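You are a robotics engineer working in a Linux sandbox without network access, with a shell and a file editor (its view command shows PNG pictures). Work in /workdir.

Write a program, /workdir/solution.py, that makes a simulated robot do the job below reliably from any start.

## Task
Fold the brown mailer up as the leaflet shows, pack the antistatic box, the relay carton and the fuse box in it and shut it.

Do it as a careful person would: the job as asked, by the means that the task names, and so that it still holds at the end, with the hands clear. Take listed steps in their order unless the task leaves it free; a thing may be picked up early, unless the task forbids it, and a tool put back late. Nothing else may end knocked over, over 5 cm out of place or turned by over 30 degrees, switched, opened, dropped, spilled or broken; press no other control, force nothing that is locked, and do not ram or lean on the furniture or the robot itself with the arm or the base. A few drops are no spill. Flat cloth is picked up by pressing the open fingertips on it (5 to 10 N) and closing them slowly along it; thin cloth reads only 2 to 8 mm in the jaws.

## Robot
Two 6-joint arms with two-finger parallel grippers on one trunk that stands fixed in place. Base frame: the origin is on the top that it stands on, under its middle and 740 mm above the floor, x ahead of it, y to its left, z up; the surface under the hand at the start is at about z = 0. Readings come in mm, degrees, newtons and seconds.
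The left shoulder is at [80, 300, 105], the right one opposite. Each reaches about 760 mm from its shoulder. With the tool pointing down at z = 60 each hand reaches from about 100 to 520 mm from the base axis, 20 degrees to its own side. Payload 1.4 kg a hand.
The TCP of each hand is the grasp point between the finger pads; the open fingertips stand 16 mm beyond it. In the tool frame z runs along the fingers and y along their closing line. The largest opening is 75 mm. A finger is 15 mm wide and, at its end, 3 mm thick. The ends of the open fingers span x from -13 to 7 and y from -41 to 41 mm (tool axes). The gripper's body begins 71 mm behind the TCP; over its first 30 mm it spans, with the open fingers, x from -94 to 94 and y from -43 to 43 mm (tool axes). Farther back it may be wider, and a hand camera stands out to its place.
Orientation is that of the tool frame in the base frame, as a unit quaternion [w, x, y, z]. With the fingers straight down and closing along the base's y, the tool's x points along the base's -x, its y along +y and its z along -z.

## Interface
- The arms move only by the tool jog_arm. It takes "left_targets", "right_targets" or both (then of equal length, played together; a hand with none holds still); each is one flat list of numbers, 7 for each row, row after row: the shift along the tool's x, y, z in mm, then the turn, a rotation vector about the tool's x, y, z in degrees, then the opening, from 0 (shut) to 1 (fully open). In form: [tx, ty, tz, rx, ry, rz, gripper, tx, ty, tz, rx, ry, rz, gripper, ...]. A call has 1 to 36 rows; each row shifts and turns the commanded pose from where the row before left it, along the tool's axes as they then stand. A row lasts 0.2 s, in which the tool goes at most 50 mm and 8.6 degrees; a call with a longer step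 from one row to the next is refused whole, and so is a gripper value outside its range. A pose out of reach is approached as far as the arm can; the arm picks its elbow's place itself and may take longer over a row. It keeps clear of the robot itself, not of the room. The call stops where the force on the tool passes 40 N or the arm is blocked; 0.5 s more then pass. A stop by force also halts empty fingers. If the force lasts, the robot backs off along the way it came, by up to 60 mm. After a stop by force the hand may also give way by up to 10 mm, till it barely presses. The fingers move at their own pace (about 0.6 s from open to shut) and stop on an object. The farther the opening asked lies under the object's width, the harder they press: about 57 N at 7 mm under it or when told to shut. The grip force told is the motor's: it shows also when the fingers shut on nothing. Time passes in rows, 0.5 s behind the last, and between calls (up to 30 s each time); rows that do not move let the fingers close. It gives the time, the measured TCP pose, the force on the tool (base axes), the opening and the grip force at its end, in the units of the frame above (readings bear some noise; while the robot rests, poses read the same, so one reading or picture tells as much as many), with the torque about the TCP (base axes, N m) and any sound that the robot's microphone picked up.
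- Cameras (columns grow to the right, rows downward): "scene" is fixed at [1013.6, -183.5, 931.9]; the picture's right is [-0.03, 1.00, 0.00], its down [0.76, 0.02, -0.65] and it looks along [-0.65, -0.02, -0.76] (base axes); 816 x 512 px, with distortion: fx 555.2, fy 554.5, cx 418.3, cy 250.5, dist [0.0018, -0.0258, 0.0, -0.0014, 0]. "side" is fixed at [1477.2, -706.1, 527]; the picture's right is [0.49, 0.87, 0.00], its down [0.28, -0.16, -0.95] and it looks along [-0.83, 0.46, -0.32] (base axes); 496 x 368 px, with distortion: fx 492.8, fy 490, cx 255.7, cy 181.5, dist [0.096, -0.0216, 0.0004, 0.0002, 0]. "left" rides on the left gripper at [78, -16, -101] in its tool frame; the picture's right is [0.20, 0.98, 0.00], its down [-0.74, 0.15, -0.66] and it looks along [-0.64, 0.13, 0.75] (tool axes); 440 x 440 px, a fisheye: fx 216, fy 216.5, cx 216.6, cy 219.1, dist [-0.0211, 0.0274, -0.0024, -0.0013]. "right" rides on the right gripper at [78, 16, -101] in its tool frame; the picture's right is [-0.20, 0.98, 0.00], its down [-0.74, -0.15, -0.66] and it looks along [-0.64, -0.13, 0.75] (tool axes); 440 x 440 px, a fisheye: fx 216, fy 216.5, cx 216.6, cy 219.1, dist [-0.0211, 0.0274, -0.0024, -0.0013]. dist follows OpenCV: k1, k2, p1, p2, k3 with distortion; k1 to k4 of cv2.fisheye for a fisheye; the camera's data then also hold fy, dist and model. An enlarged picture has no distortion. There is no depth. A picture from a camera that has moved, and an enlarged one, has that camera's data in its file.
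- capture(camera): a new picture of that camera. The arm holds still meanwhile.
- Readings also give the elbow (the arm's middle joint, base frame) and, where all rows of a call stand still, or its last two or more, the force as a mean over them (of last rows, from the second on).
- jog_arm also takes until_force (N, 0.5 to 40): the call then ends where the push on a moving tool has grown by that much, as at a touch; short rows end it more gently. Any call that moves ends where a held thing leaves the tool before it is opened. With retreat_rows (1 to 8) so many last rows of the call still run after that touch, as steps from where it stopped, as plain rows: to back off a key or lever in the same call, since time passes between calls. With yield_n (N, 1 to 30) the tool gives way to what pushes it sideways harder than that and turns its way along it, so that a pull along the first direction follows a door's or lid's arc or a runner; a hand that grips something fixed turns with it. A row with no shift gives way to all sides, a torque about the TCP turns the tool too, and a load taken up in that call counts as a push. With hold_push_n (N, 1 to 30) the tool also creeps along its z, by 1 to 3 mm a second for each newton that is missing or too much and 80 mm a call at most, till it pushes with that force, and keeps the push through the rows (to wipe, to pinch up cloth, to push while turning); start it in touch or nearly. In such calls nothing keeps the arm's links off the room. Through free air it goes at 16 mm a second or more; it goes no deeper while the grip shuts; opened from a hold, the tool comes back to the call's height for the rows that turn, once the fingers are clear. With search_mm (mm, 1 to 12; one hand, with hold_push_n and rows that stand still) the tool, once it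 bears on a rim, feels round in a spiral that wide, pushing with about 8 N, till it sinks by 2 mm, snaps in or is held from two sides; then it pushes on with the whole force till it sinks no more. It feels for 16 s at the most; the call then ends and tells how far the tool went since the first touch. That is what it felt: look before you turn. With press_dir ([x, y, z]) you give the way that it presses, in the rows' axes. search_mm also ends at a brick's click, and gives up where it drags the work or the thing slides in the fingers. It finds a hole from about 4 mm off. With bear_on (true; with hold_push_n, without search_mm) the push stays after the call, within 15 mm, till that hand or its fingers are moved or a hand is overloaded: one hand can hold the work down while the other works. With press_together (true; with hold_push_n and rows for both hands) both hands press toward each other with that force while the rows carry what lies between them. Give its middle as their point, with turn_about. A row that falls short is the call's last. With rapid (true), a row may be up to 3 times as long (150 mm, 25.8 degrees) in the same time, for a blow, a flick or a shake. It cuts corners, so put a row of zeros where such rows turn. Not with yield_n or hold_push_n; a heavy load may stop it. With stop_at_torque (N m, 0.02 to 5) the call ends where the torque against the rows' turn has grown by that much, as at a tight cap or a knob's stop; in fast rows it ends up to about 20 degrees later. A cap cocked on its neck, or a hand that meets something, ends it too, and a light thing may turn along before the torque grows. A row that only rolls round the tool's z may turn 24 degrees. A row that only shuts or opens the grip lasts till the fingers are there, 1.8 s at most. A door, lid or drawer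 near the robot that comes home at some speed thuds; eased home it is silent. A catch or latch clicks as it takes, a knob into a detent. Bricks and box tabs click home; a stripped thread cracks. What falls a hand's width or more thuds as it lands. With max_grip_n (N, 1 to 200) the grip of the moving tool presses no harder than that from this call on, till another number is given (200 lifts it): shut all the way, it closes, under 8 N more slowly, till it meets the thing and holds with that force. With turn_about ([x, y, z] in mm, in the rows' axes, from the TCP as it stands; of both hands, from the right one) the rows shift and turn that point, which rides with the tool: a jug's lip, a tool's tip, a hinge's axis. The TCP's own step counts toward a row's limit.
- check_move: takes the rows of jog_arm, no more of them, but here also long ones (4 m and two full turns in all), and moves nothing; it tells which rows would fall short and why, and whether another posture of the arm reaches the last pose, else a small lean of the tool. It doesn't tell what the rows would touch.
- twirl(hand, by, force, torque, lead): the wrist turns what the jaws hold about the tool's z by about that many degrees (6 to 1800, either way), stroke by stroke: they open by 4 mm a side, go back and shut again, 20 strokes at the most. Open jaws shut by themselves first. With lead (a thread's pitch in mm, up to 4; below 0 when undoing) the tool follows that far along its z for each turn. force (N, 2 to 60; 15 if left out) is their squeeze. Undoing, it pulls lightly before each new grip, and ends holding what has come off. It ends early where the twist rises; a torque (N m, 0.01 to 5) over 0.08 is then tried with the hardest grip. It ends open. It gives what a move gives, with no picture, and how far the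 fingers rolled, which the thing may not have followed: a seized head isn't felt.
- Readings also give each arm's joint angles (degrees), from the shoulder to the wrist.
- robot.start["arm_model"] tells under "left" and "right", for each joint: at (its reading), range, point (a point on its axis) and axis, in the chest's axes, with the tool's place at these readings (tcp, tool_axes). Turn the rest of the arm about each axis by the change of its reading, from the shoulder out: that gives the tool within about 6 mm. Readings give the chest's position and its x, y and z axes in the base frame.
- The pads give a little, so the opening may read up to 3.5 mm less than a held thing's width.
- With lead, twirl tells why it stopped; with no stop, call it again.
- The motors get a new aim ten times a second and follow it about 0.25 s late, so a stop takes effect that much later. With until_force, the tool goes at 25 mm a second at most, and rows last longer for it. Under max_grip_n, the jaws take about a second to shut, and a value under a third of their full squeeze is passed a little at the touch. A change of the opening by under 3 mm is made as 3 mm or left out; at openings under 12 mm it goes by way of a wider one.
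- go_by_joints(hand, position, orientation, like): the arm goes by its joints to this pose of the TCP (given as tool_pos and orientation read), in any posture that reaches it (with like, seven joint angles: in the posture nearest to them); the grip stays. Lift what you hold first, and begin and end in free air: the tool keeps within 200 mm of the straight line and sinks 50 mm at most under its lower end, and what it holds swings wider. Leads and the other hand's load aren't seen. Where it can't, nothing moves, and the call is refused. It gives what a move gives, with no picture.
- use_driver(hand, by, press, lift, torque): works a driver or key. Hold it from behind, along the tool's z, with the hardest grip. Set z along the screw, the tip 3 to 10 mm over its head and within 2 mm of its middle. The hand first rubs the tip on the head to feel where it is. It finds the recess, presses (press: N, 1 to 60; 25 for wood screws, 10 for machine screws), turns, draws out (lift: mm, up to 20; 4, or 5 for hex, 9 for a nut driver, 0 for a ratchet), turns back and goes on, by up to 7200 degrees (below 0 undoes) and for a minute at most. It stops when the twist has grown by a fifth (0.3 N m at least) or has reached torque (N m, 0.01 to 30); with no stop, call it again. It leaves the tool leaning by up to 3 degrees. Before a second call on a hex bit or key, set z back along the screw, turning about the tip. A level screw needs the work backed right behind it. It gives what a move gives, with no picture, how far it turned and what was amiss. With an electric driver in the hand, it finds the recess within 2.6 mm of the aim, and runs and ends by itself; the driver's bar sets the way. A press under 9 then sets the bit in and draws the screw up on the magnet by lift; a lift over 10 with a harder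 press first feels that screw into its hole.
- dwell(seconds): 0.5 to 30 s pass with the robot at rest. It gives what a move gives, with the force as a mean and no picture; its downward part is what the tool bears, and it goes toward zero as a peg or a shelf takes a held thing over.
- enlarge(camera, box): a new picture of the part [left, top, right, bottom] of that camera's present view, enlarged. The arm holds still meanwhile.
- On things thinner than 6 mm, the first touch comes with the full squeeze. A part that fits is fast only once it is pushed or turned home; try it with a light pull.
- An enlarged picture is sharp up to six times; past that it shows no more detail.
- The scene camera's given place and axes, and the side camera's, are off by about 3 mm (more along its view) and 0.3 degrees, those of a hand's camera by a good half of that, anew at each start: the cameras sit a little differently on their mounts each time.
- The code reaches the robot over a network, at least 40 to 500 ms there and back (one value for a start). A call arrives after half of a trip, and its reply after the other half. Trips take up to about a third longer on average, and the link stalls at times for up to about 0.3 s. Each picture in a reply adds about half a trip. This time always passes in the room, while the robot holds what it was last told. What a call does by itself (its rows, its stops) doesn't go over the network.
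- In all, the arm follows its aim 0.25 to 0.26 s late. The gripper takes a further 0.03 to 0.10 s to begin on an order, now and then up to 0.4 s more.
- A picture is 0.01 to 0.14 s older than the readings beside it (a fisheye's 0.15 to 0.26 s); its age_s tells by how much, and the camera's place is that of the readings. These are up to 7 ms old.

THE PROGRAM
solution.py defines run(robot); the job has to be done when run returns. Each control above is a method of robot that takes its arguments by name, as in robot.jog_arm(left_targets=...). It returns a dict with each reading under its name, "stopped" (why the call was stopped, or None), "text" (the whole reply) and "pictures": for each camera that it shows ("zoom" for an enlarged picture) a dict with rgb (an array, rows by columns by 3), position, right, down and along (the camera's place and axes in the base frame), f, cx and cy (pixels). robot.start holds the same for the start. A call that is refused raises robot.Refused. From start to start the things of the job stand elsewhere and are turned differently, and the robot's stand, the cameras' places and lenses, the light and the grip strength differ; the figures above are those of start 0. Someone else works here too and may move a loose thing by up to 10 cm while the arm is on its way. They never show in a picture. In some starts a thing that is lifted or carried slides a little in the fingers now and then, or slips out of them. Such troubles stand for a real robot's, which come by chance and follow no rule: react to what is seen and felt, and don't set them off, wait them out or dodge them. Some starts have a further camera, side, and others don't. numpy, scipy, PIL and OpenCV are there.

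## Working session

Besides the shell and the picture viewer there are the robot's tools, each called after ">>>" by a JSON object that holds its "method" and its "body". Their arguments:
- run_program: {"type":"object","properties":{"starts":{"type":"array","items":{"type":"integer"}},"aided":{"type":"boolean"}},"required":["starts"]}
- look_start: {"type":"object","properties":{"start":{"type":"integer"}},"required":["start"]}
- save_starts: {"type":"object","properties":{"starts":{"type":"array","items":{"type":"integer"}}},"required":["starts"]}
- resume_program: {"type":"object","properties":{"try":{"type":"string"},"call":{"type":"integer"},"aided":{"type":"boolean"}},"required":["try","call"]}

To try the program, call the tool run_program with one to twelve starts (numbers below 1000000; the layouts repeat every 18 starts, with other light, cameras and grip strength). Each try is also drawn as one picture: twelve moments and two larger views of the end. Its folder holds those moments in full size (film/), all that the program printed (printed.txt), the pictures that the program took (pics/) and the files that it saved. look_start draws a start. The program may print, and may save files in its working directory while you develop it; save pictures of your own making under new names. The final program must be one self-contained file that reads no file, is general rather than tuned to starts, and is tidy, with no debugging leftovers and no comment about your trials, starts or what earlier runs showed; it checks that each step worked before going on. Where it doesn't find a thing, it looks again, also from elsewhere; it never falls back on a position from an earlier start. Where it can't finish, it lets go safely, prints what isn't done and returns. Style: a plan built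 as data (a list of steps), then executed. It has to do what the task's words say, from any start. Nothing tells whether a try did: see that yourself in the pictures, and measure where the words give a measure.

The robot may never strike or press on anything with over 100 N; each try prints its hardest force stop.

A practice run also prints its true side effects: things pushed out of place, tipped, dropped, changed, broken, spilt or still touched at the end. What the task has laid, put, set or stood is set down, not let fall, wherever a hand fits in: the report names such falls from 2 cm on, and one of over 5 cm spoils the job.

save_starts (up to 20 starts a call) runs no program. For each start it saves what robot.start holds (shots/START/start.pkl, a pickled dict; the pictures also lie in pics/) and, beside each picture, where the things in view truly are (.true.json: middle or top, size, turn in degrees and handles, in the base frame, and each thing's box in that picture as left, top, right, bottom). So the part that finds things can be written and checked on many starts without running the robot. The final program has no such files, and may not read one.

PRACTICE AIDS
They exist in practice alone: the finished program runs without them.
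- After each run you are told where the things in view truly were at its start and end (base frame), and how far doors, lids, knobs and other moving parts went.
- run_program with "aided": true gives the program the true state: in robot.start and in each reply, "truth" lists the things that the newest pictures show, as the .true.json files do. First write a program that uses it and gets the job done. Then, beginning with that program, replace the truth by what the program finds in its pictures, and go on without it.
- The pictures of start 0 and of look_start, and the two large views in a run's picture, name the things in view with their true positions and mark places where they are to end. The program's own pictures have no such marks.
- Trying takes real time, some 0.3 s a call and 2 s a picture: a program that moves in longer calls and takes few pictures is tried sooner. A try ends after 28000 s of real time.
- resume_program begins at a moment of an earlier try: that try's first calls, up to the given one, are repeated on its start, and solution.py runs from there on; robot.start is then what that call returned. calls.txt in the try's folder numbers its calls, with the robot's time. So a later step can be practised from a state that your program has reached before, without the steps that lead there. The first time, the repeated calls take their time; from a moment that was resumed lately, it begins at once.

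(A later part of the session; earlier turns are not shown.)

```bash
cd /workdir; sed -n 930,1400p solution.py
```

```text
    """Interpolate a table {x: values}."""
    return [np.interp(x, list(keys), column) for column in zip(*keys.values())]


class Hand:
    """A hand whose poses are given in the mailer's frame as for the left hand; the right hand mirrors them."""

    def __init__(self, job, name):
        self.job, self.rig, self.name, self.arm = job, job.rig, name, job.rig.arm[name]
        self.sign = 1 if name == "left" else -1
        self.side = "+" if name == "left" else "-"

    def world(self):
        return self.job.M @ np.diag([self.sign, 1, 1, 1.0])

    def way(self, T, grip=None, force=None, tip=TIP, straight=True):
        flip = np.array([1, self.sign, 1, 1.0])
        return Way(self.world() @ T * flip, grip, None if force is None else self.world()[:3, :3] @ force, tip * flip[:3], straight)

    def to(self, p, R, grip=None, force=None, tip=TIP, straight=True):
        return self.way(at(p, R, tip), grip, force, tip, straight)

    def local(self, T):
        return np.linalg.inv(self.world()) @ T * [1, self.sign, 1, 1.0]

    def tip(self, tip=TIP):
        return apply(self.local(self.arm.true()), tip)

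    def lag(self):
        """How far the fingertips stand from their goal."""
        return self.tip() - apply(self.local(self.arm.fk(self.arm.goal)), TIP)

    def go(self, *ways, **options):
        self.rig.move(**{self.name: ways}, **options)

    def reach(self, *ways, within=1.5, **options):
        """Go through free air and come to stand exactly."""
        self.go(*ways, still=1, **options)
        self.rig.settle(self.name, within=within)

    def follow(self, way, gain):
        """Go to `way` against whatever holds the hand back."""
        self.go(way, speed=50, still=1)
        self.arm.pull(gain, 9)

    def grip(self, opening, squeeze=None, rows=4):
        self.go(Way(grip=opening), still=rows, squeeze=squeeze)
        return self.arm.opening

    def hold(self, p, R, force, opening, tip=TIP):
        """Press the mailer down at p with the fingertips."""
        p = np.array(p, float)
        self.reach(self.to([*p[:2], 115], R, opening, None, tip, False), self.to(p + 10 * UP, R, tip=tip), within=2)
        self.go(self.to(p, R, tip=tip), self.to(p, R, None, -force * UP, tip), speed=70, still=1)

    def ease(self):
        """Stop pressing and stay there."""
        self.arm.trim = np.zeros(6)
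        self.go(Way(self.arm.true()), speed=100)

    def lift(self, height=115, opening=None):
        """Ease off, open the fingers if asked to, and rise straight up."""
        T = self.arm.true()
        self.ease()
        if opening:
            self.grip(opening, 200, 3)
        self.go(Way(pose(max(height - self.arm.tip()[2], 0) * UP) @ T), speed=140)

    def home(self, farther=0):
        """The pose from which the hand's camera looks at the mailer."""
        return self.to([205 + farther, -25, 170 + farther / 2], lean(0, 45, 90), 75, straight=False)


# ---------------------------------------------------------------- folding
# A crease keeps a little over half of the angle that it was bent to, so every panel is bent well past its place.

LEANING = -15        # the lid's angle while its flaps are creased: leaning back, the wings swing clear of the side walls


def pry(hand, edge, out, width, camera, angle):
    """Raise a flat flap: one fingertip pins it at its crease, the other takes its edge, and the hand tips over.

    The opening at which the fingers stop tells how far from the crease the pinning one stands."""
    edge, out, camera = (np.array([*v, 0.0]) for v in (edge, out, camera))
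    R = axes(-UP, camera)
    side = -np.sign(R[:, 1] @ out)
    pin, press = edge - (width - 0.5) * out + 3 * UP, -23 * UP

    def pinning(p, turn, opening, which=side, **options):
        return hand.way(at(p, rot(np.cross(out, UP) * turn) @ R, finger(which, opening)), **options)

    def land():
        hand.reach(pinning(pin + 9 * UP, -2, 75, grip=75))
        hand.go(pinning(pin, -2, 75), pinning(pin, -2, 75, force=press), speed=50, still=1)

    def step(opening, wider):
        """Rest on the outer fingertip and set the pinning one down anew."""
        foot = hand.tip(finger(-side, opening))
        resting = lambda turn, opening: pinning(foot, turn, opening, -side, grip=opening, force=0.5 * press, tip=finger(-side, opening))
        hand.go(resting(0, opening), speed=50, still=2)
        hand.go(resting(-6, opening), speed=50, still=1)
        hand.go(resting(-6, wider), speed=50, still=3)
        hand.go(pinning(foot, 0, wider, -side, force=press), speed=50, still=1)

    hand.go(pinning(pin + 100 * UP, -2, 75, grip=75, straight=False))
    land()
    for tries_left in (3, 2, 1, 0):
        level = hand.local(hand.arm.true())          # both fingertips are down; most of the press now goes to the pinning one
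        hand.go(hand.way(level, force=press, tip=finger(side, 0.68 * hand.arm.opening)), still=1)
        R, opening = level[:3, :3], hand.grip(width - 18, 11, 6)
        amiss = opening + 3 - width
        if -2.2 < amiss < 3 or not tries_left:
            break
        if amiss > -12:
            step(min(opening + 4, 75), min(width + 1.5, 75))
        else:
            pin += 7 * out
            hand.lift(14)
            land()
    tip = finger(side, opening)
    pin = hand.tip(tip)
    hand.go(*[pinning(pin, turn, opening, force=0.9 * press, tip=tip) for turn in (6, angle + 2)], speed=70, turn=33)
    hand.go(pinning(pin, angle + 2, opening, grip=min(opening + 4, 75), force=0.2 * press, tip=tip), still=1)
    hand.grip(75, 200, 3)
    pin[2] = 3
    hand.go(pinning(pin + 7 * UP, angle, opening), pinning(pin + 47 * UP - 7 * out, angle, opening),
            pinning(pin + 107 * UP - 7 * out, 0, opening), speed=120)


def raise_back(hand, holder, angles):
    """Pinch the raised wing, roll lid and back wall over the base, and bend the lid back on the return."""
    def pinch(wing, back=0, lid=0, x=140, gap=0):
        return frame("wing+", {"back": back, "lid": lid, "wing+": wing}) @ pose((x, 200, 1.5 + gap), axes((-1, 0, 0), (0, -1, 0)))

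    first, wing = angles["back"], angles["wing" + hand.side]
    holder.hold((170, -10, 3), lean(0, 35, 90), 19, 0)
    if first < 20:
        R = pinch(52)[:3, :3]
        edge = apply(frame("wing+", {"wing+": wing}), (155.4, 200, 1.5)) + 10 * R[:, 1] * np.sign(R[2, 1])
        scoop = lambda depth: pose(edge + (depth - 16) * R[:, 2], R)
        hand.reach(hand.way(pose(70 * UP) @ scoop(-20), 38, straight=False), hand.way(scoop(-12)))
        hand.go(hand.way(scoop(17)), speed=50)
        hand.go(hand.way(pinch(40, x=154, gap=10)), hand.way(pinch(55, x=154, gap=15)), hand.way(pinch(55, gap=8)), hand.way(pinch(55)), speed=40)
    else:
        hand.reach(hand.way(pinch(wing, first, angles["lid"], 215), 55, straight=False), hand.way(pinch(wing, first, angles["lid"])))
    if hand.grip(0, 200, 5) < 1:
        raise Failed("the wing is not in the fingers")
    rolled = lambda back, **options: hand.way(pinch(np.interp(back, (15, 90, 150, 170), (55, 5, -15, -25)), back), **options)
    for backs in ((15, 30, 45), (60, 75, 90), (105, 120, 135), (150, 160, 170)):
        if backs[-1] > first:
            hand.go(*[rolled(back) for back in backs if back > first], speed=80, turn=30)
    for force in (18, 22, 25, 28, 28):
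        hand.go(rolled(170, force=-force * UP), speed=60, still=8)
        if hand.tip()[2] < 32:
            break
    hand.go(rolled(165), Way(pose(110 * UP) @ rolled(170).T), speed=80)
    for back, lid, angle in ((120, 10, -5), (100, 0, 0), (90, -20, 15), (90, -40, 25), (90, -60, 40), (85, -30, 20)):
        hand.go(hand.way(pinch(angle, back, lid)), speed=80, turn=30)
    hand.grip(38, rows=3)
    hand.go(Way(hand.arm.true() @ pose((0, 0, -70))))
    holder.lift()


def raise_front(hand, holder):
    """Slip the fingertips under the front wall's edge and push it over along its arc."""
    def on_wall(angle, radius, inward=0.0, onward=0.0, up=0, **options):
        share = np.clip((angle - 30) / 60, 0, 1)
        out, on = np.array([0, -cos(angle), sin(angle)]), np.array([0, sin(angle), cos(angle)])
        R = lean(-30 + 30 * share, 45 - 10 * share, -5 + 5 * share)
        return hand.to(np.array([28, -66.6, 1.5 + up]) + radius * out, R, force=onward * on - inward * out, **options)

    def where():
        _, y, z = hand.tip() - (0, -66.6, 1.5)
        return np.degrees(np.arctan2(z, -y)), np.hypot(y, z)

    holder.hold((45, 27, 3), lean(0, 32, 0), 19, 30)
    hand.reach(on_wall(0, 86, up=90, grip=0, straight=False), on_wall(0, 86, up=1))
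    hand.go(on_wall(1, 68), on_wall(1, 66, 4, 1), speed=40, still=1)
    angle, aim, extra = 0, 0, 1.5
    for _ in range(20):
        before, (angle, radius) = angle, where()
        if angle > aim + 24:
            raise Failed("the fingers have missed the front wall")
        aim, extra = 12 + 1.1 * angle, np.clip(extra + 0.2 * (8 - angle + before), 0, 7)
        if aim > 145:
            hand.go(on_wall(152, 55, 3, 20), speed=50, still=12)
            break
        radius = max(55, min(radius, 68) - 3 * (aim > 45))
        hand.go(on_wall(aim, radius, 4 * np.clip((70 - aim) / 30, 0, 1), 1.5 + 0.03 * aim + extra), speed=50)
    hand.go(*[on_wall(a, 55) for a in (140, 110, 80) if a < angle + 15], on_wall(70, 115), speed=80)
    holder.lift()


def fold_ear(hand, wall, wall_angle, first, last):
    """Sweep an ear from angle `first` round into the box, and on to angle `last`."""
    ear, end = wall + " ear+", 1 if wall == "back" else -1
    keys = ({-20: (-3, 62, 44, 28), 45: (-5, 58, 60, 31), 135: (-8, 56, 65, 32)} if wall == "back" else
            {-60: (0, 15, 110, 36), 0: (0, 25, 120, 36), 135: (15, 35, 135, 34)})
    grips = {-38: (60, 20), -20: (54, 17), 0: (48, 14), 20: (46, 8), 35: (46, 5)} if wall == "back" else {0: (46, 5)}

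    def behind(angle, out=0, off=0, push=0.0, up=0, **options):
        (toward, tilt, camera, height), (radius, gap) = between(angle, keys), between(angle, grips)
        F = frame(ear, {wall: wall_angle, ear: angle})
        p = apply(F, (105 + radius + out, end * (66.6 + height), -gap - off)) + up * UP
        return hand.to(p, lean(toward, tilt, camera), force=push * F[:3, 2], **options)

    if wall == "back" and first < 40:
        hand.go(behind(max(first, -15), 48, -15, up=60, grip=0, straight=False), behind(first, 34, -9), behind(first, 6, 11), speed=120)
    else:
        hand.go(behind(first, 0, 12, up=80 - 35 * (wall == "back"), grip=0, straight=False), behind(first, 0, 12), speed=120)
    hand.go(behind(first), speed=60)
    for angles in ((-30, -20, -10, 0), (20, 35, 50), (70, 90, 110), (130, 150, last)):
        ways = [behind(a, push=1.5) for a in angles if a > first]
        if ways:
            hand.go(*ways, speed=60)
    hand.go(behind(145), behind(120), behind(90), behind(65, 0, 3), behind(55, 29, 7, up=15), speed=100)
    hand.lift()


def hold_front(hand, angle):
    """Pinch the front wall, stand it upright and press on it. Left to lean, it would let a side wall pass upright."""
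    def pinch(angle, back=0, **options):
        T = frame("front", {"front": angle}) @ at((65, -109, 1.5), axes((-sin(30), cos(30), 0), (1, 0, 0)))
        return hand.way(T @ pose((0, 0, -back)), **options)

    angle = max(angle, 78)
    hand.reach(pinch(angle, 70, grip=56, straight=False), pinch(angle, 32))
    hand.reach(pinch(angle), speed=80)
    if hand.grip(0, 200, 5) < 1:
        raise Failed("the front wall is not in the fingers")
    hand.go(pinch(angle, force=-5 * UP), pinch(89.5, force=-8 * UP), pinch(89.5, force=-16 * UP), speed=50, still=1)


def at_side(hand, x, z, tilt, opening=0, force=(0, 0), **options):
    """A way that puts the outer fingertip at (x, z) of the side wall's middle."""
    return hand.to((x, -6, z), lean(0, tilt, 90), opening, np.array([force[0], 0, force[1]]), finger(-1, opening), **options)


def round_side(hand, angle, radius, tilt, opening=0):
    return at_side(hand, 108 + radius * cos(angle), 1.5 + radius * sin(angle), tilt, opening, (-sin(angle), cos(angle)))


def raise_side(hand, overhangs):
    """Slip the fingertips under the end of a side panel, which is pried up or overhangs the table, and stand it up."""
    low = -14 if overhangs else 4
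    hand.reach(at_side(hand, 266, 70, 44, straight=False), at_side(hand, 260 + 6 * overhangs, low + 3, 44), within=1.2)
    hand.go(at_side(hand, 250, low, 44), at_side(hand, 241, low, 45, force=(-1, -1)), at_side(hand, 231, 16, 55, force=(-1, 0)),
            at_side(hand, 217, 22, 58, force=(-1, 0)), speed=40)
    for angle, tilt in ((18, 58), (28, 66), (40, 72), (55, 70), (75, 64), (95, 58)):
        x, _, z = hand.tip()
        hand.go(round_side(hand, angle, max(106, np.hypot(x - 108, z) - 5), tilt), speed=70)
    hand.go(at_side(hand, 135, 105, 62), at_side(hand, 195, 90, 70), at_side(hand, 225, 130, 55), speed=120)


def roll_side(hand):
    """Take the side panel between the fingers and roll its inner wall over, pressing close to the wall's top so that this bends first."""
    beside = [at_side(hand, 245, 102, 58, 32, straight=False), at_side(hand, 240, 62, 57, 32), at_side(hand, 192, 60, 67, 32)]
    hand.go(*beside[:2], speed=140, still=1)
    hand.go(beside[2], speed=100, still=2)
    push = lambda radius: [round_side(hand, angle, radius, tilt, 32) for angle, tilt in ((52, 72), (70, 68), (86, 65), (100, 62))]
    hand.go(*push(86), speed=60, still=1)
    for radius in (86, 82):
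        if hand.tip(finger(-1, 32))[2] > 87.5:       # the fingertip has stuck too high up; it comes free as the wall springs back
            hand.go(*push(radius)[2::-1], round_side(hand, 42, radius, 72, 32), *push(radius), speed=60, still=1)
    if hand.tip(finger(-1, 32))[2] > 92:
        hand.go(*push(86)[::-1], *beside[::-1], speed=80)
        raise Failed("the fingers have caught on the side panel")
    where = lambda: hand.tip(finger(-1, 32))[0]
    x = np.clip(where() - 3, 88, 100)
    hand.go(at_side(hand, x + 3, 86, 62, 32, (-3, -2)), at_side(hand, x - 3, 81, 47, 32, (-4, -5)), speed=50)
    for ease in (0, 1, 2):
        for step, z, tilt, inward, down in ((-4, 76, 40, 2.5, 7), (-1, 69, 34, 1, 8), (0, 58, 27, 0.7, 9), (-6, 45, 14, 1, 7)):
            x = np.clip(where() + step, 72, 96)
            hand.go(at_side(hand, x, z, tilt, 32, (ease - inward, -down)), speed=50)
        if hand.lag()[2] < 12:
            break
        hand.go(at_side(hand, x + 9, 80, 40, 32), speed=50, still=2)
    else:
        hand.go(at_side(hand, 135, 105, 55, 32), at_side(hand, 225, 130, 55, 32), speed=80)
        raise Failed("the inner wall doesn't go down")
    x = np.clip(where() + 8, 80, 90)
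    hand.go(*[at_side(hand, x + step, z, tilt, 32, (-3, -5)) for step, z, tilt in ((0, 32, 5), (0, 24, 0), (2, 18, -6))], speed=40)


def lock_side(hand):
    """Pinch the double wall and draw it down over the slots, then press on its top until the tabs click."""
    if hand.grip(0, 200, 4) < 5:
        raise Failed("the double wall is not in the fingers")
    hand.go(at_side(hand, 104, 26, 0), speed=40)
    for attempt in range(3):
        if hand.arm.opening < 9.6:
            break
        hand.grip(0 if attempt % 2 else max(0.8, hand.arm.opening - 9), 200, 3)
    width = hand.arm.opening
    for less in (1.5, 2.0, 2.6):
        hand.grip(max(width - less, 0))
        if hand.arm.squeeze < 24:
            break
    opening, squeeze = hand.arm.grip, min(hand.arm.squeeze, 22)
    hand.go(at_side(hand, 104 - opening / 2, hand.tip()[2] - 2, 0, opening, (0, -squeeze)),
            at_side(hand, 104 - opening / 2, 12, 0, opening, (0, -1.25 * squeeze)), speed=25, still=2)
    middle = hand.tip()[0]
    hand.ease()
    hand.go(hand.to((middle, -6, 14), lean(0, 0, 90), 24), still=3)
    hand.go(hand.to((middle - 3, -6, 100), lean(0, 0, 90)))
    hand.grip(0, rows=2)
    top = lambda z, force: hand.to((middle - 0.5, -6, z), lean(0, 0, 90), force=-force * UP)
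    hand.reach(top(80, 0))
    for force in (22, 30):
        if hand.rig.heard.count("click") < 2:
            hand.go(top(71, 0 if force < 30 else 22), top(71, force), speed=40, still=3)
    hand.lift()


def crease_tuck(hand, lid):
    """Pinch the tuck flap at its end and bend it forward; its spring is what will hold the lid shut."""
    def pinch(angle, lid=LEANING, x=73, **options):
        return hand.way(frame("tuck", {"back": 89, "lid": lid, "tuck": angle}) @ at((x, 298, 1.5), axes((-1, 0, 0), (0, -1, 0))), **options)

    first = hand.job.angles["tuck"]
    hindered = max(hand.job.angles["wing+"], hand.job.angles["wing-"]) > 60         # creased wings stand in its way
    last = 106 if hindered else np.interp(first, (30, 45, 60), (130, 146, 138))
    hand.reach(pinch(first, lid, 160, grip=55, straight=False), pinch(first, lid), within=2)
    hand.grip(0, 200, 5)
    if lid > -8:
        hand.go(*[pinch(first, angle) for angle in (*np.arange(lid - 15, -30, -15), -35, LEANING)], speed=100)
    for angle in (30, 60, 90, min(last, 112), last):
        if angle > first:
            hand.go(pinch(max(angle - 15, first)), pinch(angle), speed=100)
    hand.go(pinch(min(last, 115)), pinch(100), pinch(85), pinch(66, LEANING if lid < -8 else 0), speed=100)
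    hand.grip(30, rows=3)
    hand.go(Way(hand.arm.true() @ pose((0, 0, -70))))


def start_wing(hand, lid):
    """Pinch a wing from above and start its crease; merely pushed, a flat wing would take the lid along."""
    def pinch(angle, lid=LEANING, up=0, **options):
        T = frame("wing+", {"back": 89, "lid": lid, "wing+": angle}) @ at((136, 220, 1.5), axes((-cos(72), -sin(72), 0), (-1, 0, 0)))
        return hand.way(T @ pose((0, 0, -up)), **options)

    first = hand.job.angles["wing" + hand.side]
    hand.reach(pinch(first, lid, 50, grip=40, straight=False), pinch(first, lid), within=2)
    hand.grip(0, 200, 5)
    hand.go(pinch(first, LEANING if lid < -8 else -35), pinch(25), pinch(48), pinch(70), speed=80, still=1)
    hand.go(pinch(52), pinch(35), speed=80)
    hand.grip(24, rows=3)
    hand.go(pinch(35, up=50))


def crease_wing(hand, lid):
    """Sweep a wing on with one finger while the other passes behind the lid, then pinch the two together."""
    first = hand.job.angles["wing" + hand.side]
    if first < 25 or lid > -6:
        start_wing(hand, lid)
        first, lid = 33, LEANING
    F, R = frame("lid", {"back": 89, "lid": lid + 2}), axes((-cos(20), -sin(20), 0), (0, -1, 0))
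    tip = finger(np.sign(R[2, 1]), 66)

    def behind(angle, gap=3, radius=45, push=0, up=0, **options):
        normal = np.array([-sin(angle), 0, cos(angle)])
        p = np.array([97 + radius * cos(angle), 190 + up, 1.5 + radius * sin(angle)]) - gap * normal
        return hand.way(F @ at(p, R, tip), 66, F[:3, :3] @ normal * push, tip, **options)

    hand.go(behind(15, 20, 115, up=40, straight=False), behind(first - 10, 20, 75), behind(first, 12), still=1)
    for angles in ((35, 45), (60, 75), (90, 105), (120, 135)):
        ways = [behind(a, push=2) for a in angles if a > first]
        if ways:
            hand.go(*ways, speed=60)
    hand.go(behind(135))
    hand.grip(9, 200, 5)
    hand.grip(66, rows=3)
    hand.go(behind(110), behind(90, 10), behind(70, 20, 60), behind(30, 20, 85), speed=100)


def shut_lid(hand, holder, first, spring):
    """Span the corner of lid and tuck flap with the fingers, squeeze it sharp, swing it into the box and press the lid home."""
    def corner(lid, tuck, out=0, wider=0, down=0.0, onward=0.0):
        F = frame("lid", {"back": 89, "lid": lid})
        a = apply(F, (5, np.interp(tuck, (75, 105), (226.5, 233.5)), 0))
        b = apply(frame("tuck", {"back": 89, "lid": lid, "tuck": tuck}), (5, 300.5, 0))
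        inward, side = unit(np.cross((1, 0, 0), b - a)), np.array([1.0, 0, 0])
        inward *= np.sign(inward @ ((a + b) / 2 - apply(F, (5, 263.5, 1.5))))
        R = axes(inward * cos(60) - side * sin(60), inward * sin(60) + side * cos(60))
        return hand.to((a + b) / 2 - out * inward, R, min(75, np.linalg.norm(b - a) + wider), onward * F[:3, 2] - down * UP, EDGE)

    above, forward = corner(first, spring, 15, 20), np.clip(first + 20, 23, 34)      # leaning forward, the lid resists the fold
    hand.reach(Way(pose(hand.world()[:3, :3] @ (125, 0, 65)) @ above.T, 75, straight=False), Way(pose(45 * UP) @ above.T), above, within=2)
    for lid in (first, *[a for a in (-5, 10, forward + 3) if a > first]):
        hand.go(corner(lid, spring, -2, 10, onward=1.2 * (lid > first)), speed=50)
    for tuck, down, wider in ((spring, 0, 0), (max(76, spring + 5), 2, 0), (89, 3, 0), (103, 3.5, -2), (117, 4, -4), (120, 4, -7)):
        hand.follow(corner(forward, tuck, 0, wider, down, 0.6), 0.7)
    if hand.lag()[2] < -4:
        raise Failed("the finger has slipped off the tuck flap")
    for lid in ((forward + 43) / 2, 43):
        hand.follow(corner(lid, 120, 0, -9, 3, 0.6), 0.3)
    hand.arm.trim *= 0.5         # from here on a wing would meet the holding fingers, and a hard push would slide the box
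    hand.go(corner(43, 120, 0, -9, 2.5, 0.6))
    T = holder.arm.true()
    holder.go(Way(T), Way(pose(holder.world()[:3, :3] @ (60, 0, 35)) @ T), speed=120)
    for lid, down, gain in ((52, 2, 0), (61, 1.3, 0.15), (70, 0.5, 0.4)):
        hand.follow(corner(lid, 120, 0, -9, down, 0.6), gain)
    start, level = hand.local(hand.arm.fk(hand.arm.goal)), pose(R=lean(0, 55, 0))
    rear = lambda opening: finger(np.sign(start[1, 1]), opening - 3, 7)
    p = apply(start, rear(hand.arm.grip))
    for opening, share in ((38, 0.3), (52, 0.6), (70, 1)):
        hand.follow(hand.to(p, blend(start, level, share)[:3, :3], opening, -0.5 * UP, rear(opening)), 0.3)
    for z in (90, 80, 71):
        hand.follow(hand.to([*p[:2], z], level[:3, :3], 70, -2 * UP, rear(70)), 0.6)
    hand.go(hand.to([*p[:2], 70], level[:3, :3], 70, -10 * UP, rear(70)), still=3)
    hand.lift(150)


def press_lid(hand):
    """Press the lid home, when its tuck flap is in the box; returns the height at which it stays."""
    hand.hold((5, -45, 72), lean(0, 40, 90), 12, 0)
    height = hand.tip()[2]
    hand.lift(150)
    return height


# ---------------------------------------------------------------- the job

STAGES = ((388, 65, 82), (290, 32, 90), (365, 35, 90))      # x, y, yaw of the mailer, worked left of the middle
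SLOTS = {"antistatic box": (22, 29), "relay carton": (-49, -27), "fuse box": (42, -30)}     # X toward the packing hand
LANES = ((0, disc(185, 200, 45)), (1, disc(50, -175, 55)), (2, disc(160, 115, 72)), (2, disc(295, 168, 22)),
         (2, disc(258, -12, 28)))            # stage, and where the hands come low in it


def grasp(flip, pitch):
    """The tool's pose in an item's frame: closing across its width, the wrist pitched toward the camera."""
    return at((0, 0, 3.5 + 6 * abs(sin(pitch))), lean(flip, pitch, flip))


class Job:
    def __init__(self, robot):
        self.rig = Rig(robot)
        self.eyes = Eyes(self.rig)
        self.hands = {h: Hand(self, h) for h in HANDS}
        self.items = [Item(name, *spec) for name, spec in ITEMS.items()]
        self.M = self.table = self.packer = self.near = self.far = None
        self.angles, self.locks = dict.fromkeys(PANELS, 0.0), {"+": 0, "-": 0}
        self.stage, self.lanes, self.carried = -1, LANES, None
        self.measured = self.is_home = False

    # ---- finding things

    def survey(self):
        """Find blank, table and items, and choose where to work."""
        views = [self.eyes.capture("scene")]
        self.M, share = find_blank(views)
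        if share < 0.6:
            self.rig.move(**{h: [Way(at((240, 420 * s, 130), lean(180, 10, 180)), straight=False)] for h, s in zip(HANDS, (1, -1))})
            views += [self.eyes.capture(c) for c in self.eyes.fixed]
            self.M, share = find_blank(views)
            if share < 0.5:
                raise Failed("the flat mailer is nowhere to be seen")
        views = self.calibrate(((300, 150, 140, 0), (380, 160, 120, 50), (270, 190, 170, -45)))
        self.rig.move(still=1, **{h: [Way(at((310, 320 * s, 150), lean(180, 5, 180)), straight=False)] for h, s in zip(HANDS, (1, -1))})
        ends = [self.eyes.capture(c) for c in (*HANDS, "scene")]
        self.table = find_table([v for v in views if v.camera == "scene"] + ends, self.M)
        if self.table is None:
            raise Failed("the table is not to be seen")
        self.packer = self.hands["right"]
        for item in self.items:
            if not self.spot(item, views + ends):
                self.search(item)
        away = -1 if np.mean([item.T[1, 3] for item in self.items]) > self.M[1, 3] else 1
        self.packer = self.hands["right" if away > 0 else "left"]
        support = lambda s: min(depth(self.table, p) for p in apply(self.stages(s)[2], [(100, -20, 0), (-100, -20, 0), (0, -60, 0)]))
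        side = away if support(away) > min(5, support(-away)) else -away
        self.places = self.stages(side)
```

```bash
cd /workdir; sed -n 1400,1830p solution.py
```

```text
        self.places = self.stages(side)
        self.near, self.far = (self.hands[h] for h in HANDS[::side])

    @staticmethod
    def stages(side):
        return [place(x, side * y, 90 + side * (yaw - 90)) for x, y, yaw in STAGES]

    def calibrate(self, stations):
        """Look at the flat blank from several sides, and learn from that where it and the hands truly are."""
        middle, views = apply(self.M, (0, 40, 0)), []
        for x, y, z, roll in stations:
            ways = {}
            for h, s in zip(HANDS, (1, -1)):
                p = np.array([x, s * np.clip(s * middle[1] + y, -50, 400), z])
                tilt = np.degrees(np.arctan2(np.linalg.norm((p - middle)[:2]), z + 60))
                ways[h] = [Way(at(p, lean(bearing(p - middle), min(tilt, 55), 180 + s * roll)), 75, straight=False)]
            self.rig.move(still=1, **ways)
            views += [self.eyes.capture(c) for c in (*HANDS, "scene")]
        M, share = find_blank(views[-1:])
        if share > 0.6 and np.linalg.norm(apply(M, (0, 40, 0)) - middle) > 35:
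            self.M = M
            raise Failed("the mailer has been moved")
        views += [v for v in (self.eyes.enlarge(c, apply(self.M, lifted(1.1 * BLANK))) for c in self.eyes.fixed) if v]
        self.M = self.eyes.calibrate(views, self.M)
        return views

    def measure_flat(self):
        self.calibrate(((330, 150, 120, 0), (400, 170, 110, 55), (300, 230, 90, -50), (260, 140, 160, 60), (400, 260, 100, 10)))
        self.measured = True

    def spot(self, item, views, z=0, near=None, misfit=4.5):
        """Take the item's pose from the best of those views that agree on it."""
        found = [f for f in (find_item(v, item, front_part(self.table, 150), z, near) for v in views) if f and f[1] < misfit]
        backers = lambda T: sum(np.linalg.norm(T[:3, 3] - other[:3, 3]) < 25 for other, _ in found)
        if found:
            item.T = min(found, key=lambda f: f[1] - 1.5 * backers(f[0]))[0]
        return bool(found)

    def search(self, item):
        hand, views = self.packer, []
        for x, y, toward, tilt in ((300, 300, 180, 10), (380, 380, 160, 35), (220, 420, 180, 5), (380, 200, 150, 35), (230, 190, 110, 25)):
            s = hand.sign
            hand.go(Way(at((x, s * y, 150), lean(s * toward, tilt, 180)), 75, straight=False), still=1)
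            fresh = [self.eyes.capture(c) for c in (hand.name, *self.eyes.fixed)]
            if self.spot(item, fresh):
                return
            views += fresh
        if item.T is not None or not self.spot(item, views, misfit=8):      # a first sighting may be rough
            raise Failed(f"the {item.name} is nowhere to be seen")

    def look(self, expected=None):
        """Stand both hands off and measure where the mailer lies and how its creases stand."""
        for farther in (0, 50, 0):
            self.rig.move(still=1, **{h: [hand.home(farther)] for h, hand in self.hands.items()})
            for arm in self.rig.arm.values():
                arm.recover()
            upright = self.angles["back"] > 30 or "back" in (expected or {})
            extent = apply(self.M, [(x, y, 0) for x in (-260, 260) for y in (-150, 150)] + [(0, 150, 260 * upright), (0, 330 * (self.angles["back"] < 30), 0)])
            views = [self.eyes.capture(h) for h in HANDS] + [self.eyes.enlarge(c, extent) for c in self.eyes.fixed]
            if self.measure([view for view in views if view], expected or {}):
                return
        raise Failed("the mailer can't be made out")

    def measure(self, views, expected):
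        fit = track(self.eyes, views, self.M, self.angles, expected)
        if fit.share < 0.5:
            return False
        for item in filter(self.is_in_box, self.items):
            item.T = fit.M @ inv(self.M) @ item.T
        self.M = fit.M
        self.angles.update(fit.angles)
        for h, hand in self.hands.items():
            hand.arm.correct(self.eyes.errors[h][6:] + fit.errors[h])
            self.locks[hand.side] *= is_rolled(self.angles, hand.side)
        return True

    # ---- moving things about

    def room(self, item):
        """For each cell of the table, how far it is from where this item would be in the way."""
        taken = [other.outline() for other in self.items if other is not item]
        stops = [self.M] + self.places[self.stage + 1:]
        for i, (A, B) in enumerate(zip(stops, stops[1:] + stops[-1:])):
            outline = BLANK if self.stage + i < 0 else np.minimum(BLANK, (250, 90))
            taken += [apply(blend(A, B, s), lifted(outline)) for s in np.linspace(0, 1, 12)]
        taken += [apply(self.places[stage], lifted(lane * (s, 1))) for stage, lane in self.lanes if stage >= self.stage for s in (1, -1)]
        taken += [disc(0, 0, 60), disc(60, 300, 70), disc(60, -300, 70)]
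        taken += [np.array([(25, y), (95, y), (95, 2 * y), (25, 2 * y)]) for y in (200, -200)]
        free = cv2.dilate(cover([self.table]), np.ones((7, 7))) & (1 - cover(taken))
        return cv2.distanceTransform(free, cv2.DIST_L2, 5) * CELL

    @staticmethod
    def margin(item, room, x, y, yaw):
        """The least room round the item and the fingers beside it, if it lay at (x, y, yaw)."""
        length, width = item.size[:2] / 2
        points = [(a * length, b * width) for a in (-1, -0.5, 0, 0.5, 1) for b in (-1, 0, 1)] + [(0, width + 10), (0, -width - 10)]
        cells = (np.stack([x, y], -1)[..., None, :] + apply(place(0, 0, yaw), lifted(points))[:, :2] - CORNER) / CELL
        cells = np.clip(np.round(cells).astype(int), 0, np.array(room.shape) - 1)
        return room[cells[..., 0], cells[..., 1]].min(-1)

    def grasps(self, T, pitches):
        """The grasps by which the packing hand can take up an item that lies at T."""
        for pitch in pitches:
            for flip in (0, 180):
                if self.can_reach(T @ grasp(flip, pitch)):
                    yield grasp(flip, pitch)

    def can_reach(self, T):
        return all(self.packer.arm.solve(pose(z * UP) @ T) is not None for z in (0, 45))

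    def is_ready(self, item):
        """Out of the mailer's way, and lying so that it can be packed."""
        return self.margin(item, self.room(item), *item.T[:2, 3], heading(item.T)) > 5 and any(True for _ in self.grasps(item.T, [20]))

    def parking(self, item, held):
        """A free place where an item that is held by grasp `held` can be set down and taken up again."""
        room, shoulder = self.room(item), self.packer.arm.points[0, :2]
        x, y = CELLS[::2, ::2, 0].ravel(), CELLS[::2, ::2, 1].ravel()
        radius = np.hypot(x - shoulder[0], y - shoulder[1])
        within = (radius > 175) & (radius < 470) & (x > 130) & (cover([front_part(self.table, 190)])[::2, ::2].ravel() > 0)
        x, y, radius = x[within], y[within], radius[within]
        ample, options = np.clip(room[::2, ::2].ravel()[within].max() / 5, 12, 25), []
        aside = 0.05 * (np.abs(y) - 0.6 * x) - 0.1 * np.maximum(radius - 340, 0)
        for yaw in range(0, 360, 15):
            camera = wrap(yaw + heading(held) - np.degrees(np.arctan2(y - shoulder[1], x - shoulder[0])) - 180)
            margin = self.margin(item, room, x, y, yaw)
            score = np.minimum(margin, ample) + aside - 0.02 * np.maximum(np.abs(camera) - 55, 0)
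            options += [(score[i], x[i], y[i], yaw) for i in np.flatnonzero((margin > 9) & (np.abs(camera) < 95))]
        tried = []
        for _, *spot in sorted(options, reverse=True):
            if all(np.abs(np.subtract(spot, old)).max() > 20 for old in tried):
                tried.append(spot)
                if self.can_reach(place(*spot) @ held) and any(True for _ in self.grasps(place(*spot), [20])):
                    return place(*spot)
                if len(tried) > 25:
                    break
        return None

    def approach(self, item, choose):
        """Hover over the item as `choose` says, and look again until it lies where it was thought to."""
        hand = self.packer
        for _ in range(4):
            held = choose()
            if held is None:
                return None
            before = item.T
            hand.reach(Way(pose(55 * UP) @ before @ held, 75, straight=False), within=2.5)
            if not self.spot(item, [self.eyes.capture(hand.name)], near=before[:3, 3]):
                hand.lift(150)
                self.search(item)
            turn = wrap(heading(item.T) - heading(before))
            item.T = item.T @ place(0, 0, 180 * (abs(turn) > 90))
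            if np.linalg.norm(item.T[:3, 3] - before[:3, 3]) < 15 and abs(wrap(heading(item.T) - heading(before))) < 12:
                return held
        raise Failed(f"the {item.name} doesn't keep its place")

    def pick(self, item, held, height):
        hand, T = self.packer, item.T @ held
        width = item.size[1] / held[1, 1] ** 2           # more than the item's own where it is taken askew
        hand.reach(Way(pose(24 * UP) @ T, min(75, width + 22)))
        hand.reach(Way(T), speed=80)
        if hand.grip(0, 25, 6) > width + 4:
            raise Failed(f"the {item.name} lies crooked in the fingers")
        self.check_held(item)
        self.carried = item, T
        hand.go(Way(pose(25 * UP) @ T), Way(pose(height * UP) @ T), speed=120)
        self.check_held(item)

    def holds(self, item):
        return self.packer.arm.opening > item.size[1] - 6 and self.packer.arm.squeeze > 3

    def check_held(self, item):
        if not self.holds(item):
            raise Failed(f"the {item.name} is not in the fingers")

    def put(self, item, T, opening, height):
        """Lower the tool to pose T, let the item go and rise."""
        hand = self.packer
        hand.reach(Way(pose(12 * UP) @ T), speed=100)
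        self.check_held(item)
        hand.go(Way(T, force=-1.0 * UP), speed=40, still=2)
        self.carried = None
        hand.grip(min(75, max(item.size[1], hand.arm.opening) + opening), 200)
        hand.go(Way(T), Way(T @ pose((0, 0, -height))), speed=100)

    def set_aside(self, item):
        """Carry the item to a free place, taking it askew if it can't be reached otherwise; False if there is no way yet."""
        def choose():
            for skew in (place(0, 0, angle) for angle in (0, 13, -13, 26, -26)):
                for held in self.grasps(item.T @ skew, (20, 0, 35, -15, 43)):
                    goal[:] = [self.parking(item, skew @ held)]
                    if goal[0] is not None:
                        return skew @ held

        goal = []
        held = self.approach(item, choose)
        if held is None:
            return False
        self.pick(item, held, 55)
        item.T = goal[0]
        self.packer.go(Way(pose(55 * UP) @ item.T @ held, straight=False))
        self.put(item, item.T @ held, 16, 60)
        return True

    def clear_one(self, items):
        """Set aside one of the items that isn't ready."""
        if any(self.set_aside(item) for item in items if not self.is_ready(item)):
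            return
        if not self.lanes:
            raise Failed("a thing can't be taken up, or there is no free place for it")
        self.lanes = ()

    def press_points(self, goal, daring):
        """Two points of the mailer, and tool axes, by which the hands can slide it to `goal`; `daring` (mm) narrows the margins."""
        path = [blend(self.M, goal, s) for s in (0, 0.25, 0.5, 0.75, 1)]
        flat = self.angles["back"] < 30
        points = [(x, y, 3) for x in range(-210, 211, 30) for y in range(-105, 300, 30) if depth(BLANK, (x, y)) > 27] if flat else \
                 [(hand.sign * x, y, z) for hand in self.hands.values() for x, y, z in
                  ([(93, -45, 72), (93, -25, 72)] if self.angles["outer" + hand.side] > 60 else
                   [(85, 0, 3), (125, 0, 3), (140, 0, 3), (85, -25, 3), (140, -35, 3)])]
        points = np.reshape([p for p in points if all(depth(self.table, q) > 12 - daring / 4 and np.linalg.norm(q) > 170 - daring
                                                      for q in (apply(M, p) for M in path))], (-1, 3))
        tracks, usable = np.array([apply(M, points) for M in path]), {}
        for h in HANDS:
            radius = np.linalg.norm((tracks - self.rig.arm[h].points[0])[..., :2], axis=-1)
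            usable[h] = np.flatnonzero((radius.min(0) > 235 - 1.5 * daring) & (radius.max(0) < 500 + daring))
        score = lambda i, j: min((tracks[:, i, 1] - tracks[:, j, 1]).min(), 290) - 0.3 * np.linalg.norm((points[i] + points[j]) / 2 - (0, 20, 3))
        for pair in sorted(((i, j) for i in usable["left"] for j in usable["right"]), key=lambda pair: -score(*pair))[:15]:
            if (tracks[:, pair[0], 1] - tracks[:, pair[1], 1]).min() < 165 - daring / 2:
                continue
            choice = {}
            for h, i, s in zip(HANDS, pair, (1, -1)):
                arm = self.rig.arm[h]
                out = (tracks[:, i] - arm.points[0])[:, :2]
                tilt = np.interp(np.linalg.norm(out, axis=1).max(), (300, 500), (8, 25))
                R = lean(bearing(-out[2]), tilt, bearing(-out[2])) if flat else lean(90 * s, 62 if points[i, 2] > 60 else 20, 98 * s)
                if all(arm.solve(at(p, R), 50 - daring / 2) is not None for p in tracks[::2, i]):
                    choice[h] = (points[i], R)
            if len(choice) == 2:
                return choice
        return None

    def slide(self, stage):
        """Press on the mailer with both hands and slide it to the place of this stage, or as far as they can."""
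        for daring, share in product((0, 40), (1, 0.7, 0.45, 0.25)):
            goal = blend(self.M, self.places[stage], 1.1 * share)
            choice = self.press_points(goal, daring)
            if choice:
                break
        else:
            raise Failed("the hands can't slide the mailer from where it lies")
        start, move, force = self.M, self.rig.move, 9
        on = lambda h, M, shift=0: at(apply(M, choice[h][0]) + shift, choice[h][1])
        move(still=1, **{h: [Way(on(h, start, 110 * UP), 0, straight=False), Way(on(h, start, 14 * UP))] for h in HANDS})
        move(speed=50, still=1, **{h: [Way(on(h, start)), Way(on(h, start), force=-force * UP)] for h in HANDS})
        lag = lambda h, M: (apply(M, choice[h][0]) - self.rig.arm[h].tip()) * (1, 1, 0)
        off = {h: -lag(h, start) for h in HANDS}
        push = {h: 0.35 * force * unit(lag(h, goal) + off[h] + 1e-6) - force * UP for h in HANDS}
        move(speed=70, still=1, **{h: [Way(on(h, blend(start, goal, s), off[h]), force=push[h]) for s in (0.02, 0.25, 0.5, 0.75, 1)] for h in HANDS})
        extra = dict.fromkeys(HANDS, 0)
        for _ in range(3):
            left = {h: lag(h, goal) + off[h] for h in HANDS}
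            if max(np.linalg.norm(v) for v in left.values()) < 3:
                break
            extra = {h: extra[h] + left[h] for h in HANDS}
            move(speed=40, still=1, **{h: [Way(on(h, goal, off[h] + extra[h]), force=push[h])] for h in HANDS})
        now = {h: self.rig.arm[h].true() for h in HANDS}
        move(speed=100, **{h: [Way(now[h], force=-force * UP), Way(now[h]), Way(pose(105 * UP) @ now[h])] for h in HANDS})
        self.M, self.stage = blend(start, goal, 0.88), max(self.stage, stage - (share < 1))

    def is_at(self, stage, within=14):
        return np.linalg.norm(apply(inv(self.M) @ self.places[stage], [(-150, 0, 0), (150, 0, 0)]) - [(-150, 0, 0), (150, 0, 0)], axis=1).max() < within

    def has_strayed(self):
        """Whether the mailer ought to be slid back to its place, and can be."""
        walled = all(map(self.is_locked, self.hands.values()))
        return not (self.is_at(self.stage, 50 if walled else 35) or any(map(self.is_half_up, self.hands.values())) or self.angles["lid"] > 60)

    def pack(self, item):
        """Take the item up and lay it in its place in the box, the wrist leaning away from the nearest wall."""
        hand, (x, y) = self.packer, SLOTS[item.name]
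        if self.is_in_box(item):
            return self.shove(item)
        beside = Way(at((270, 290 * hand.sign, 115), lean(180, 8, 180)), straight=False)
        hand.go(beside)
        held = self.approach(item, lambda: None if self.is_in_box(item) else next(self.grasps(item.T, [20]), None))
        if held is None:
            return None if self.is_in_box(item) else self.clear_one([item])
        self.pick(item, held, 110)
        T = pose((x, y, 3 + item.size[1] / 2 * sin(15)), rot([15 * np.sign(y), 0, 0])) @ grasp(0, 20)
        hand.go(beside, hand.to((205, -25, 125), lean(0, 25, 0), straight=False))
        self.check_held(item)
        hand.reach(hand.to((x + 8, 0.3 * y, 105), T[:3, :3]))
        self.check_held(item)
        hand.go(hand.way(T @ pose((0, 0, -30))), speed=80)
        self.put(item, hand.way(T).T, 9, 55)
        self.check_place(item)

    def shove(self, item):
        """Press on an item that lies amiss in the box and drag it to its place, while the other hand holds the box."""
        x, y = SLOTS[item.name]
        hand = self.packer if x > 0 else self.other(self.packer)
        holder, R = self.other(hand), rot([15 * np.sign(y), 0, 0]) @ lean(0, 22, 0)
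        goal, start = lifted([(abs(x), y), apply(np.linalg.inv(hand.world()), item.T[:3, 3])[:2]], 3 + item.size[2])
        self.hold_rim(holder)
        hand.hold(start, R, 5, 0)
        for gain in (0.6, 0.6, 0):
            hand.follow(hand.to(goal, R, force=2 * unit(goal - start + 1e-6) - 5 * UP), gain)
            if np.linalg.norm(hand.lag()[:2]) < 3:
                break
        hand.lift()
        holder.lift()
        self.rig.move(**{h: [each.home()] for h, each in self.hands.items()})
        self.packer.go(self.packer.to((120, 0, 135), lean(0, 25, 0), straight=False))
        self.check_place(item)

    def check_place(self, item):
        """Look down on the item's place in the box, and draw the hand back."""
        hand, (x, y), views = self.packer, SLOTS[item.name], []
        item.T = self.M @ pose((hand.sign * x, y, 3))
        for shift in (0, -25):
            hand.go(hand.to((min(x, 0) / 2 + shift, -8, 110), lean(0, 6, 0), 75), still=2)
            views.append(self.eyes.capture(hand.name))
            if self.spot(item, views[-1:], 3, item.T[:3, 3]):
                break
        hand.go(hand.to((60, -8, 125), lean(0, 20, 0)), hand.to((205, -25, 140), lean(0, 35, 20)))
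        if not any(find_item(view, item, self.table, 3, item.T[:3, 3]) for view in views):
            self.search(item)

    def is_in_box(self, item):
        return self.stage == 2 and (np.abs(apply(inv(self.M), item.T[:3, 3])[:2]) < (100, 65)).all()

    def is_packed(self, item):
        """In the box, and clear of where the wings and the tuck flap will come down."""
        corners = apply(inv(self.M), lifted(item.outline()))
        return np.abs(corners[:, 0]).max() < 94 and corners[:, 1].min() > -59 and corners[:, 1].max() < 70

    # ---- the steps that fold

    def hold_floor(self, hand, y=-12):
        hand.hold((38, y, 3), lean(0, 32, 0), 18, 36)

    def hold_rim(self, hand, y=-38, opening=36):
        for x in (95, 87):
            hand.hold((x, y, 68), lean(0, 62, 0), 18, opening, EDGE)
            if hand.lag()[2] > -12:
                return
            hand.lift()
        raise Failed("the hand slips off the side wall")

    def other(self, hand):
        return self.near if hand is self.far else self.far

    def ear(self, hand, wall):
        loose = not is_rolled(self.angles, self.other(hand).side)
        self.hold_floor(self.other(hand), 24 if loose and wall == "back" else -12)      # there a finger keeps the wall from tipping in
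        fold_ear(hand, wall, self.angles[wall], self.angles[wall + " ear" + hand.side], 170 if loose else 163)
        self.other(hand).lift()

    def overhangs(self, hand):
        """Whether the end of the side panel lies beyond the table's edge."""
        return depth(self.table, apply(hand.world(), (238, -6, 0))) < -4

    def panel_end(self, hand):
        return apply(frame("inner" + hand.side, self.angles), (248 * hand.sign, 0, 0))

    def is_loose(self, hand):
        """Whether fingers can get under the end of the side panel."""
        return self.overhangs(hand) or self.panel_end(hand)[2] > 10 or self.angles["outer" + hand.side] > 25

    def is_upright(self, hand):
        return abs(self.panel_end(hand)[0]) < 205

    def stand(self, hand):
        self.hold_floor(self.other(hand))
        raise_side(hand, self.overhangs(hand))
        self.other(hand).lift()

    def side(self, hand):
        holder, rolled = self.other(hand), is_rolled(self.angles, hand.side)
        if rolled or is_rolled(self.angles, holder.side):
            self.hold_floor(holder)
        else:
            hold_front(holder, self.angles["front"])
        self.rig.heard = ""
        if rolled:
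            hand.reach(at_side(hand, 85, 110, 0, 36, straight=False), at_side(hand, 85, 26, 0, 36))
        else:
            roll_side(hand)
        lock_side(hand)
        holder.lift(opening=36)
        self.locks[hand.side] += max(self.rig.heard.count("click"), 0.7)

    def is_half_up(self, hand):
        return self.angles["outer" + hand.side] > 10 and not self.is_locked(hand)

    def is_locked(self, hand):
        """Both tabs have clicked, or the wall has been pressed home three times."""
        return self.locks[hand.side] >= 2

    def on_lid(self, hand, action):
        self.hold_rim(self.other(hand))
        action(hand, self.angles["lid"] + self.angles["back"] - 89)
        self.other(hand).lift()

    def shut(self):
        self.hold_rim(self.near, -46, 18)
        shut_lid(self.far, self.near, self.angles["lid"] + self.angles["back"] - 89, self.angles["tuck"])

    def press(self):
        self.is_home = press_lid(self.far) < 74

    def let_go(self):
        """After a mishap: put back what is carried, open the fingers and draw the hands away, the one that presses last."""
        for hand in sorted(self.hands.values(), key=lambda hand: np.abs(hand.arm.bend).max()):
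            arm = hand.arm
            for escape in (-30 * arm.true()[:3, 2], 20 * UP + 30 * unit((arm.tip() - arm.points[0]) * (1, 1, 0))):
                try:
                    hand.ease()
                    if hand is self.packer and self.carried and self.holds(self.carried[0]):
                        item, T = self.carried
                        hand.lift()
                        hand.go(Way(pose(100 * UP) @ T, straight=False))
                        self.put(item, T, 16, 30)
                    hand.grip(min(75, arm.opening + 25), 200, 3)
                    hand.go(Way(pose(escape) @ arm.true()), speed=80)
                    hand.lift()
                    break
                except Failed:
                    continue
```

```bash
cd /workdir; sed -n 1830,1930p solution.py
```

```text
# ---------------------------------------------------------------- the plan

class Step:
    """`act` is repeated until `done`. `creases` gives (least, usual, most) degrees for the creases that it works on,
    and `needs` the earlier steps that must still hold."""

    def __init__(self, name, act, *args, creases=None, done=None, unless=None, needs=(), tries=3, look=True):
        self.name, self.act, self.args, self.creases = name, act, args, creases or {}
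        self.check, self.unless, self.needs, self.tries, self.look = done, unless, needs, tries, look

    def done(self, job):
        if self.unless and self.unless():
            return True
        return all(low <= job.angles[c] <= high for c, (low, _, high) in self.creases.items()) and (not self.check or self.check())


def make_plan(job):
    near, far = job.near, job.far
    plan = [
        Step("set the things aside", job.clear_one, job.items, done=lambda: all(map(job.is_ready, job.items)), tries=10, look=False),
        Step("slide the blank in front of the robot", job.slide, 0, done=lambda: job.is_at(0), tries=5),
        Step("measure it there", job.measure_flat, done=lambda: job.measured, look=False),
        Step("pry up a lid wing", pry, near, (-159, 207), (-1, 0), 58.4, (0, 1), 60, creases={"wing" + far.side: (17, 27, 60)}, tries=6),
        Step("raise the back wall", raise_back, far, near, job.angles,
             creases={"back": (70, 83, 100), "lid": (-40, -14, 15), "back ear+": (-180, -38, 180), "back ear-": (-180, -38, 180),
                      "wing" + far.side: (-180, 6, 180)}),
        Step("draw the mailer near", job.slide, 1, done=lambda: job.is_at(1)),
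        Step("pry up the front wall", pry, near, (60, -134), (0, -1), 67.4, (1, 0), 35, creases={"front": (7, 10, 120)}, tries=6),
        Step("raise the front wall", raise_front, near, far,
             creases={"front": (77, 88, 110), "front ear+": (-180, -41, 180), "front ear-": (-180, -41, 180)}),
        Step("push the mailer out", job.slide, 2, done=lambda: job.is_at(2)),
    ]
    walls = []
    for hand in (far, near):
        k = hand.side
        before = [
            Step("fold a back ear in", job.ear, hand, "back", creases={"back ear" + k: (72, 84, 120)}),
            Step("fold a front ear in", job.ear, hand, "front", creases={"front ear" + k: (72, 84, 120)}),
            Step("pry up a side panel", pry, hand, (250, -35), (1, 0), 67, (0, 1), 40, creases={"inner" + k: (7, 13, 120)},
                 unless=partial(job.is_loose, hand), tries=6),
        ]
        stand = Step("stand a side panel up", job.stand, hand, needs=before, unless=partial(job.is_upright, hand),
                     creases={"outer" + k: (30, 50, 120), "inner" + k: (-180, 14, 180)})
        walls.append(Step("roll a side wall over and lock it", job.side, hand, done=partial(job.is_locked, hand), needs=[stand], tries=4,
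                          creases={"outer" + k: (72, 90, 120), "inner" + k: (-180, 95, 180), "front": (-180, 89, 180), "back": (-180, 88, 180)}))
        plan += before + [stand, walls[-1]]
    plan += [Step("pack the " + item.name, job.pack, item, done=partial(job.is_packed, item), needs=walls, tries=5) for item in job.items]
    flap = lambda least: Step("crease the tuck flap", job.on_lid, far, crease_tuck, creases={"tuck": (least, 65, 100), "lid": (-60, -12, 22)})
    wings = [Step("crease a lid wing", job.on_lid, hand, crease_wing, creases={"wing" + hand.side: (84, 92, 115)}) for hand in (near, far)]
    tuck = Step("tuck the lid in", job.shut, creases={"lid": (72, 91, 100), "tuck": (-180, 89, 180)}, needs=[*walls, flap(45), *wings], tries=4)
    home = Step("press the lid home", job.press, creases={"lid": (80, 91, 100)}, done=lambda: job.is_home, needs=[tuck])
    return plan + [flap(58), *wings, tuck, home]


def carry_out(job, step):
    for _ in range(step.tries):
        if step.done(job):
            return
        for earlier in step.needs:
            carry_out(job, earlier)
        if step.creases and job.has_strayed():
            attempt(job, step, job.slide, job.stage)
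            inspect(job, step, {})
        attempt(job, step, step.act, *step.args)
        if step.look:
            inspect(job, step, {crease: usual for crease, (_, usual, _) in step.creases.items()})
    if not step.done(job):
        raise Failed(step.name)


def attempt(job, step, action, *args):
    """Whether the action goes through; if it doesn't, the hands let go."""
    try:
        action(*args)
        return True
    except Failed as trouble:
        print(f"{step.name}: {trouble}")
        job.let_go()
        return False


def inspect(job, step, expected):
    if not any(attempt(job, step, job.look, expected) for _ in range(3)):
        raise Failed(step.name)


def run(robot):
    job = Job(robot)
    plan = [Step("find the mailer and the things", job.survey, done=lambda: job.near is not None, look=False)]
    try:
        carry_out(job, plan[0])
        plan = make_plan(job)
        while plan:
            carry_out(job, plan[0])
            del plan[0]
    except Exception as trouble:
        job.let_go()
        print(f"Stopped at: {trouble}. Not done: " + "; ".join(step.name for step in plan))
```

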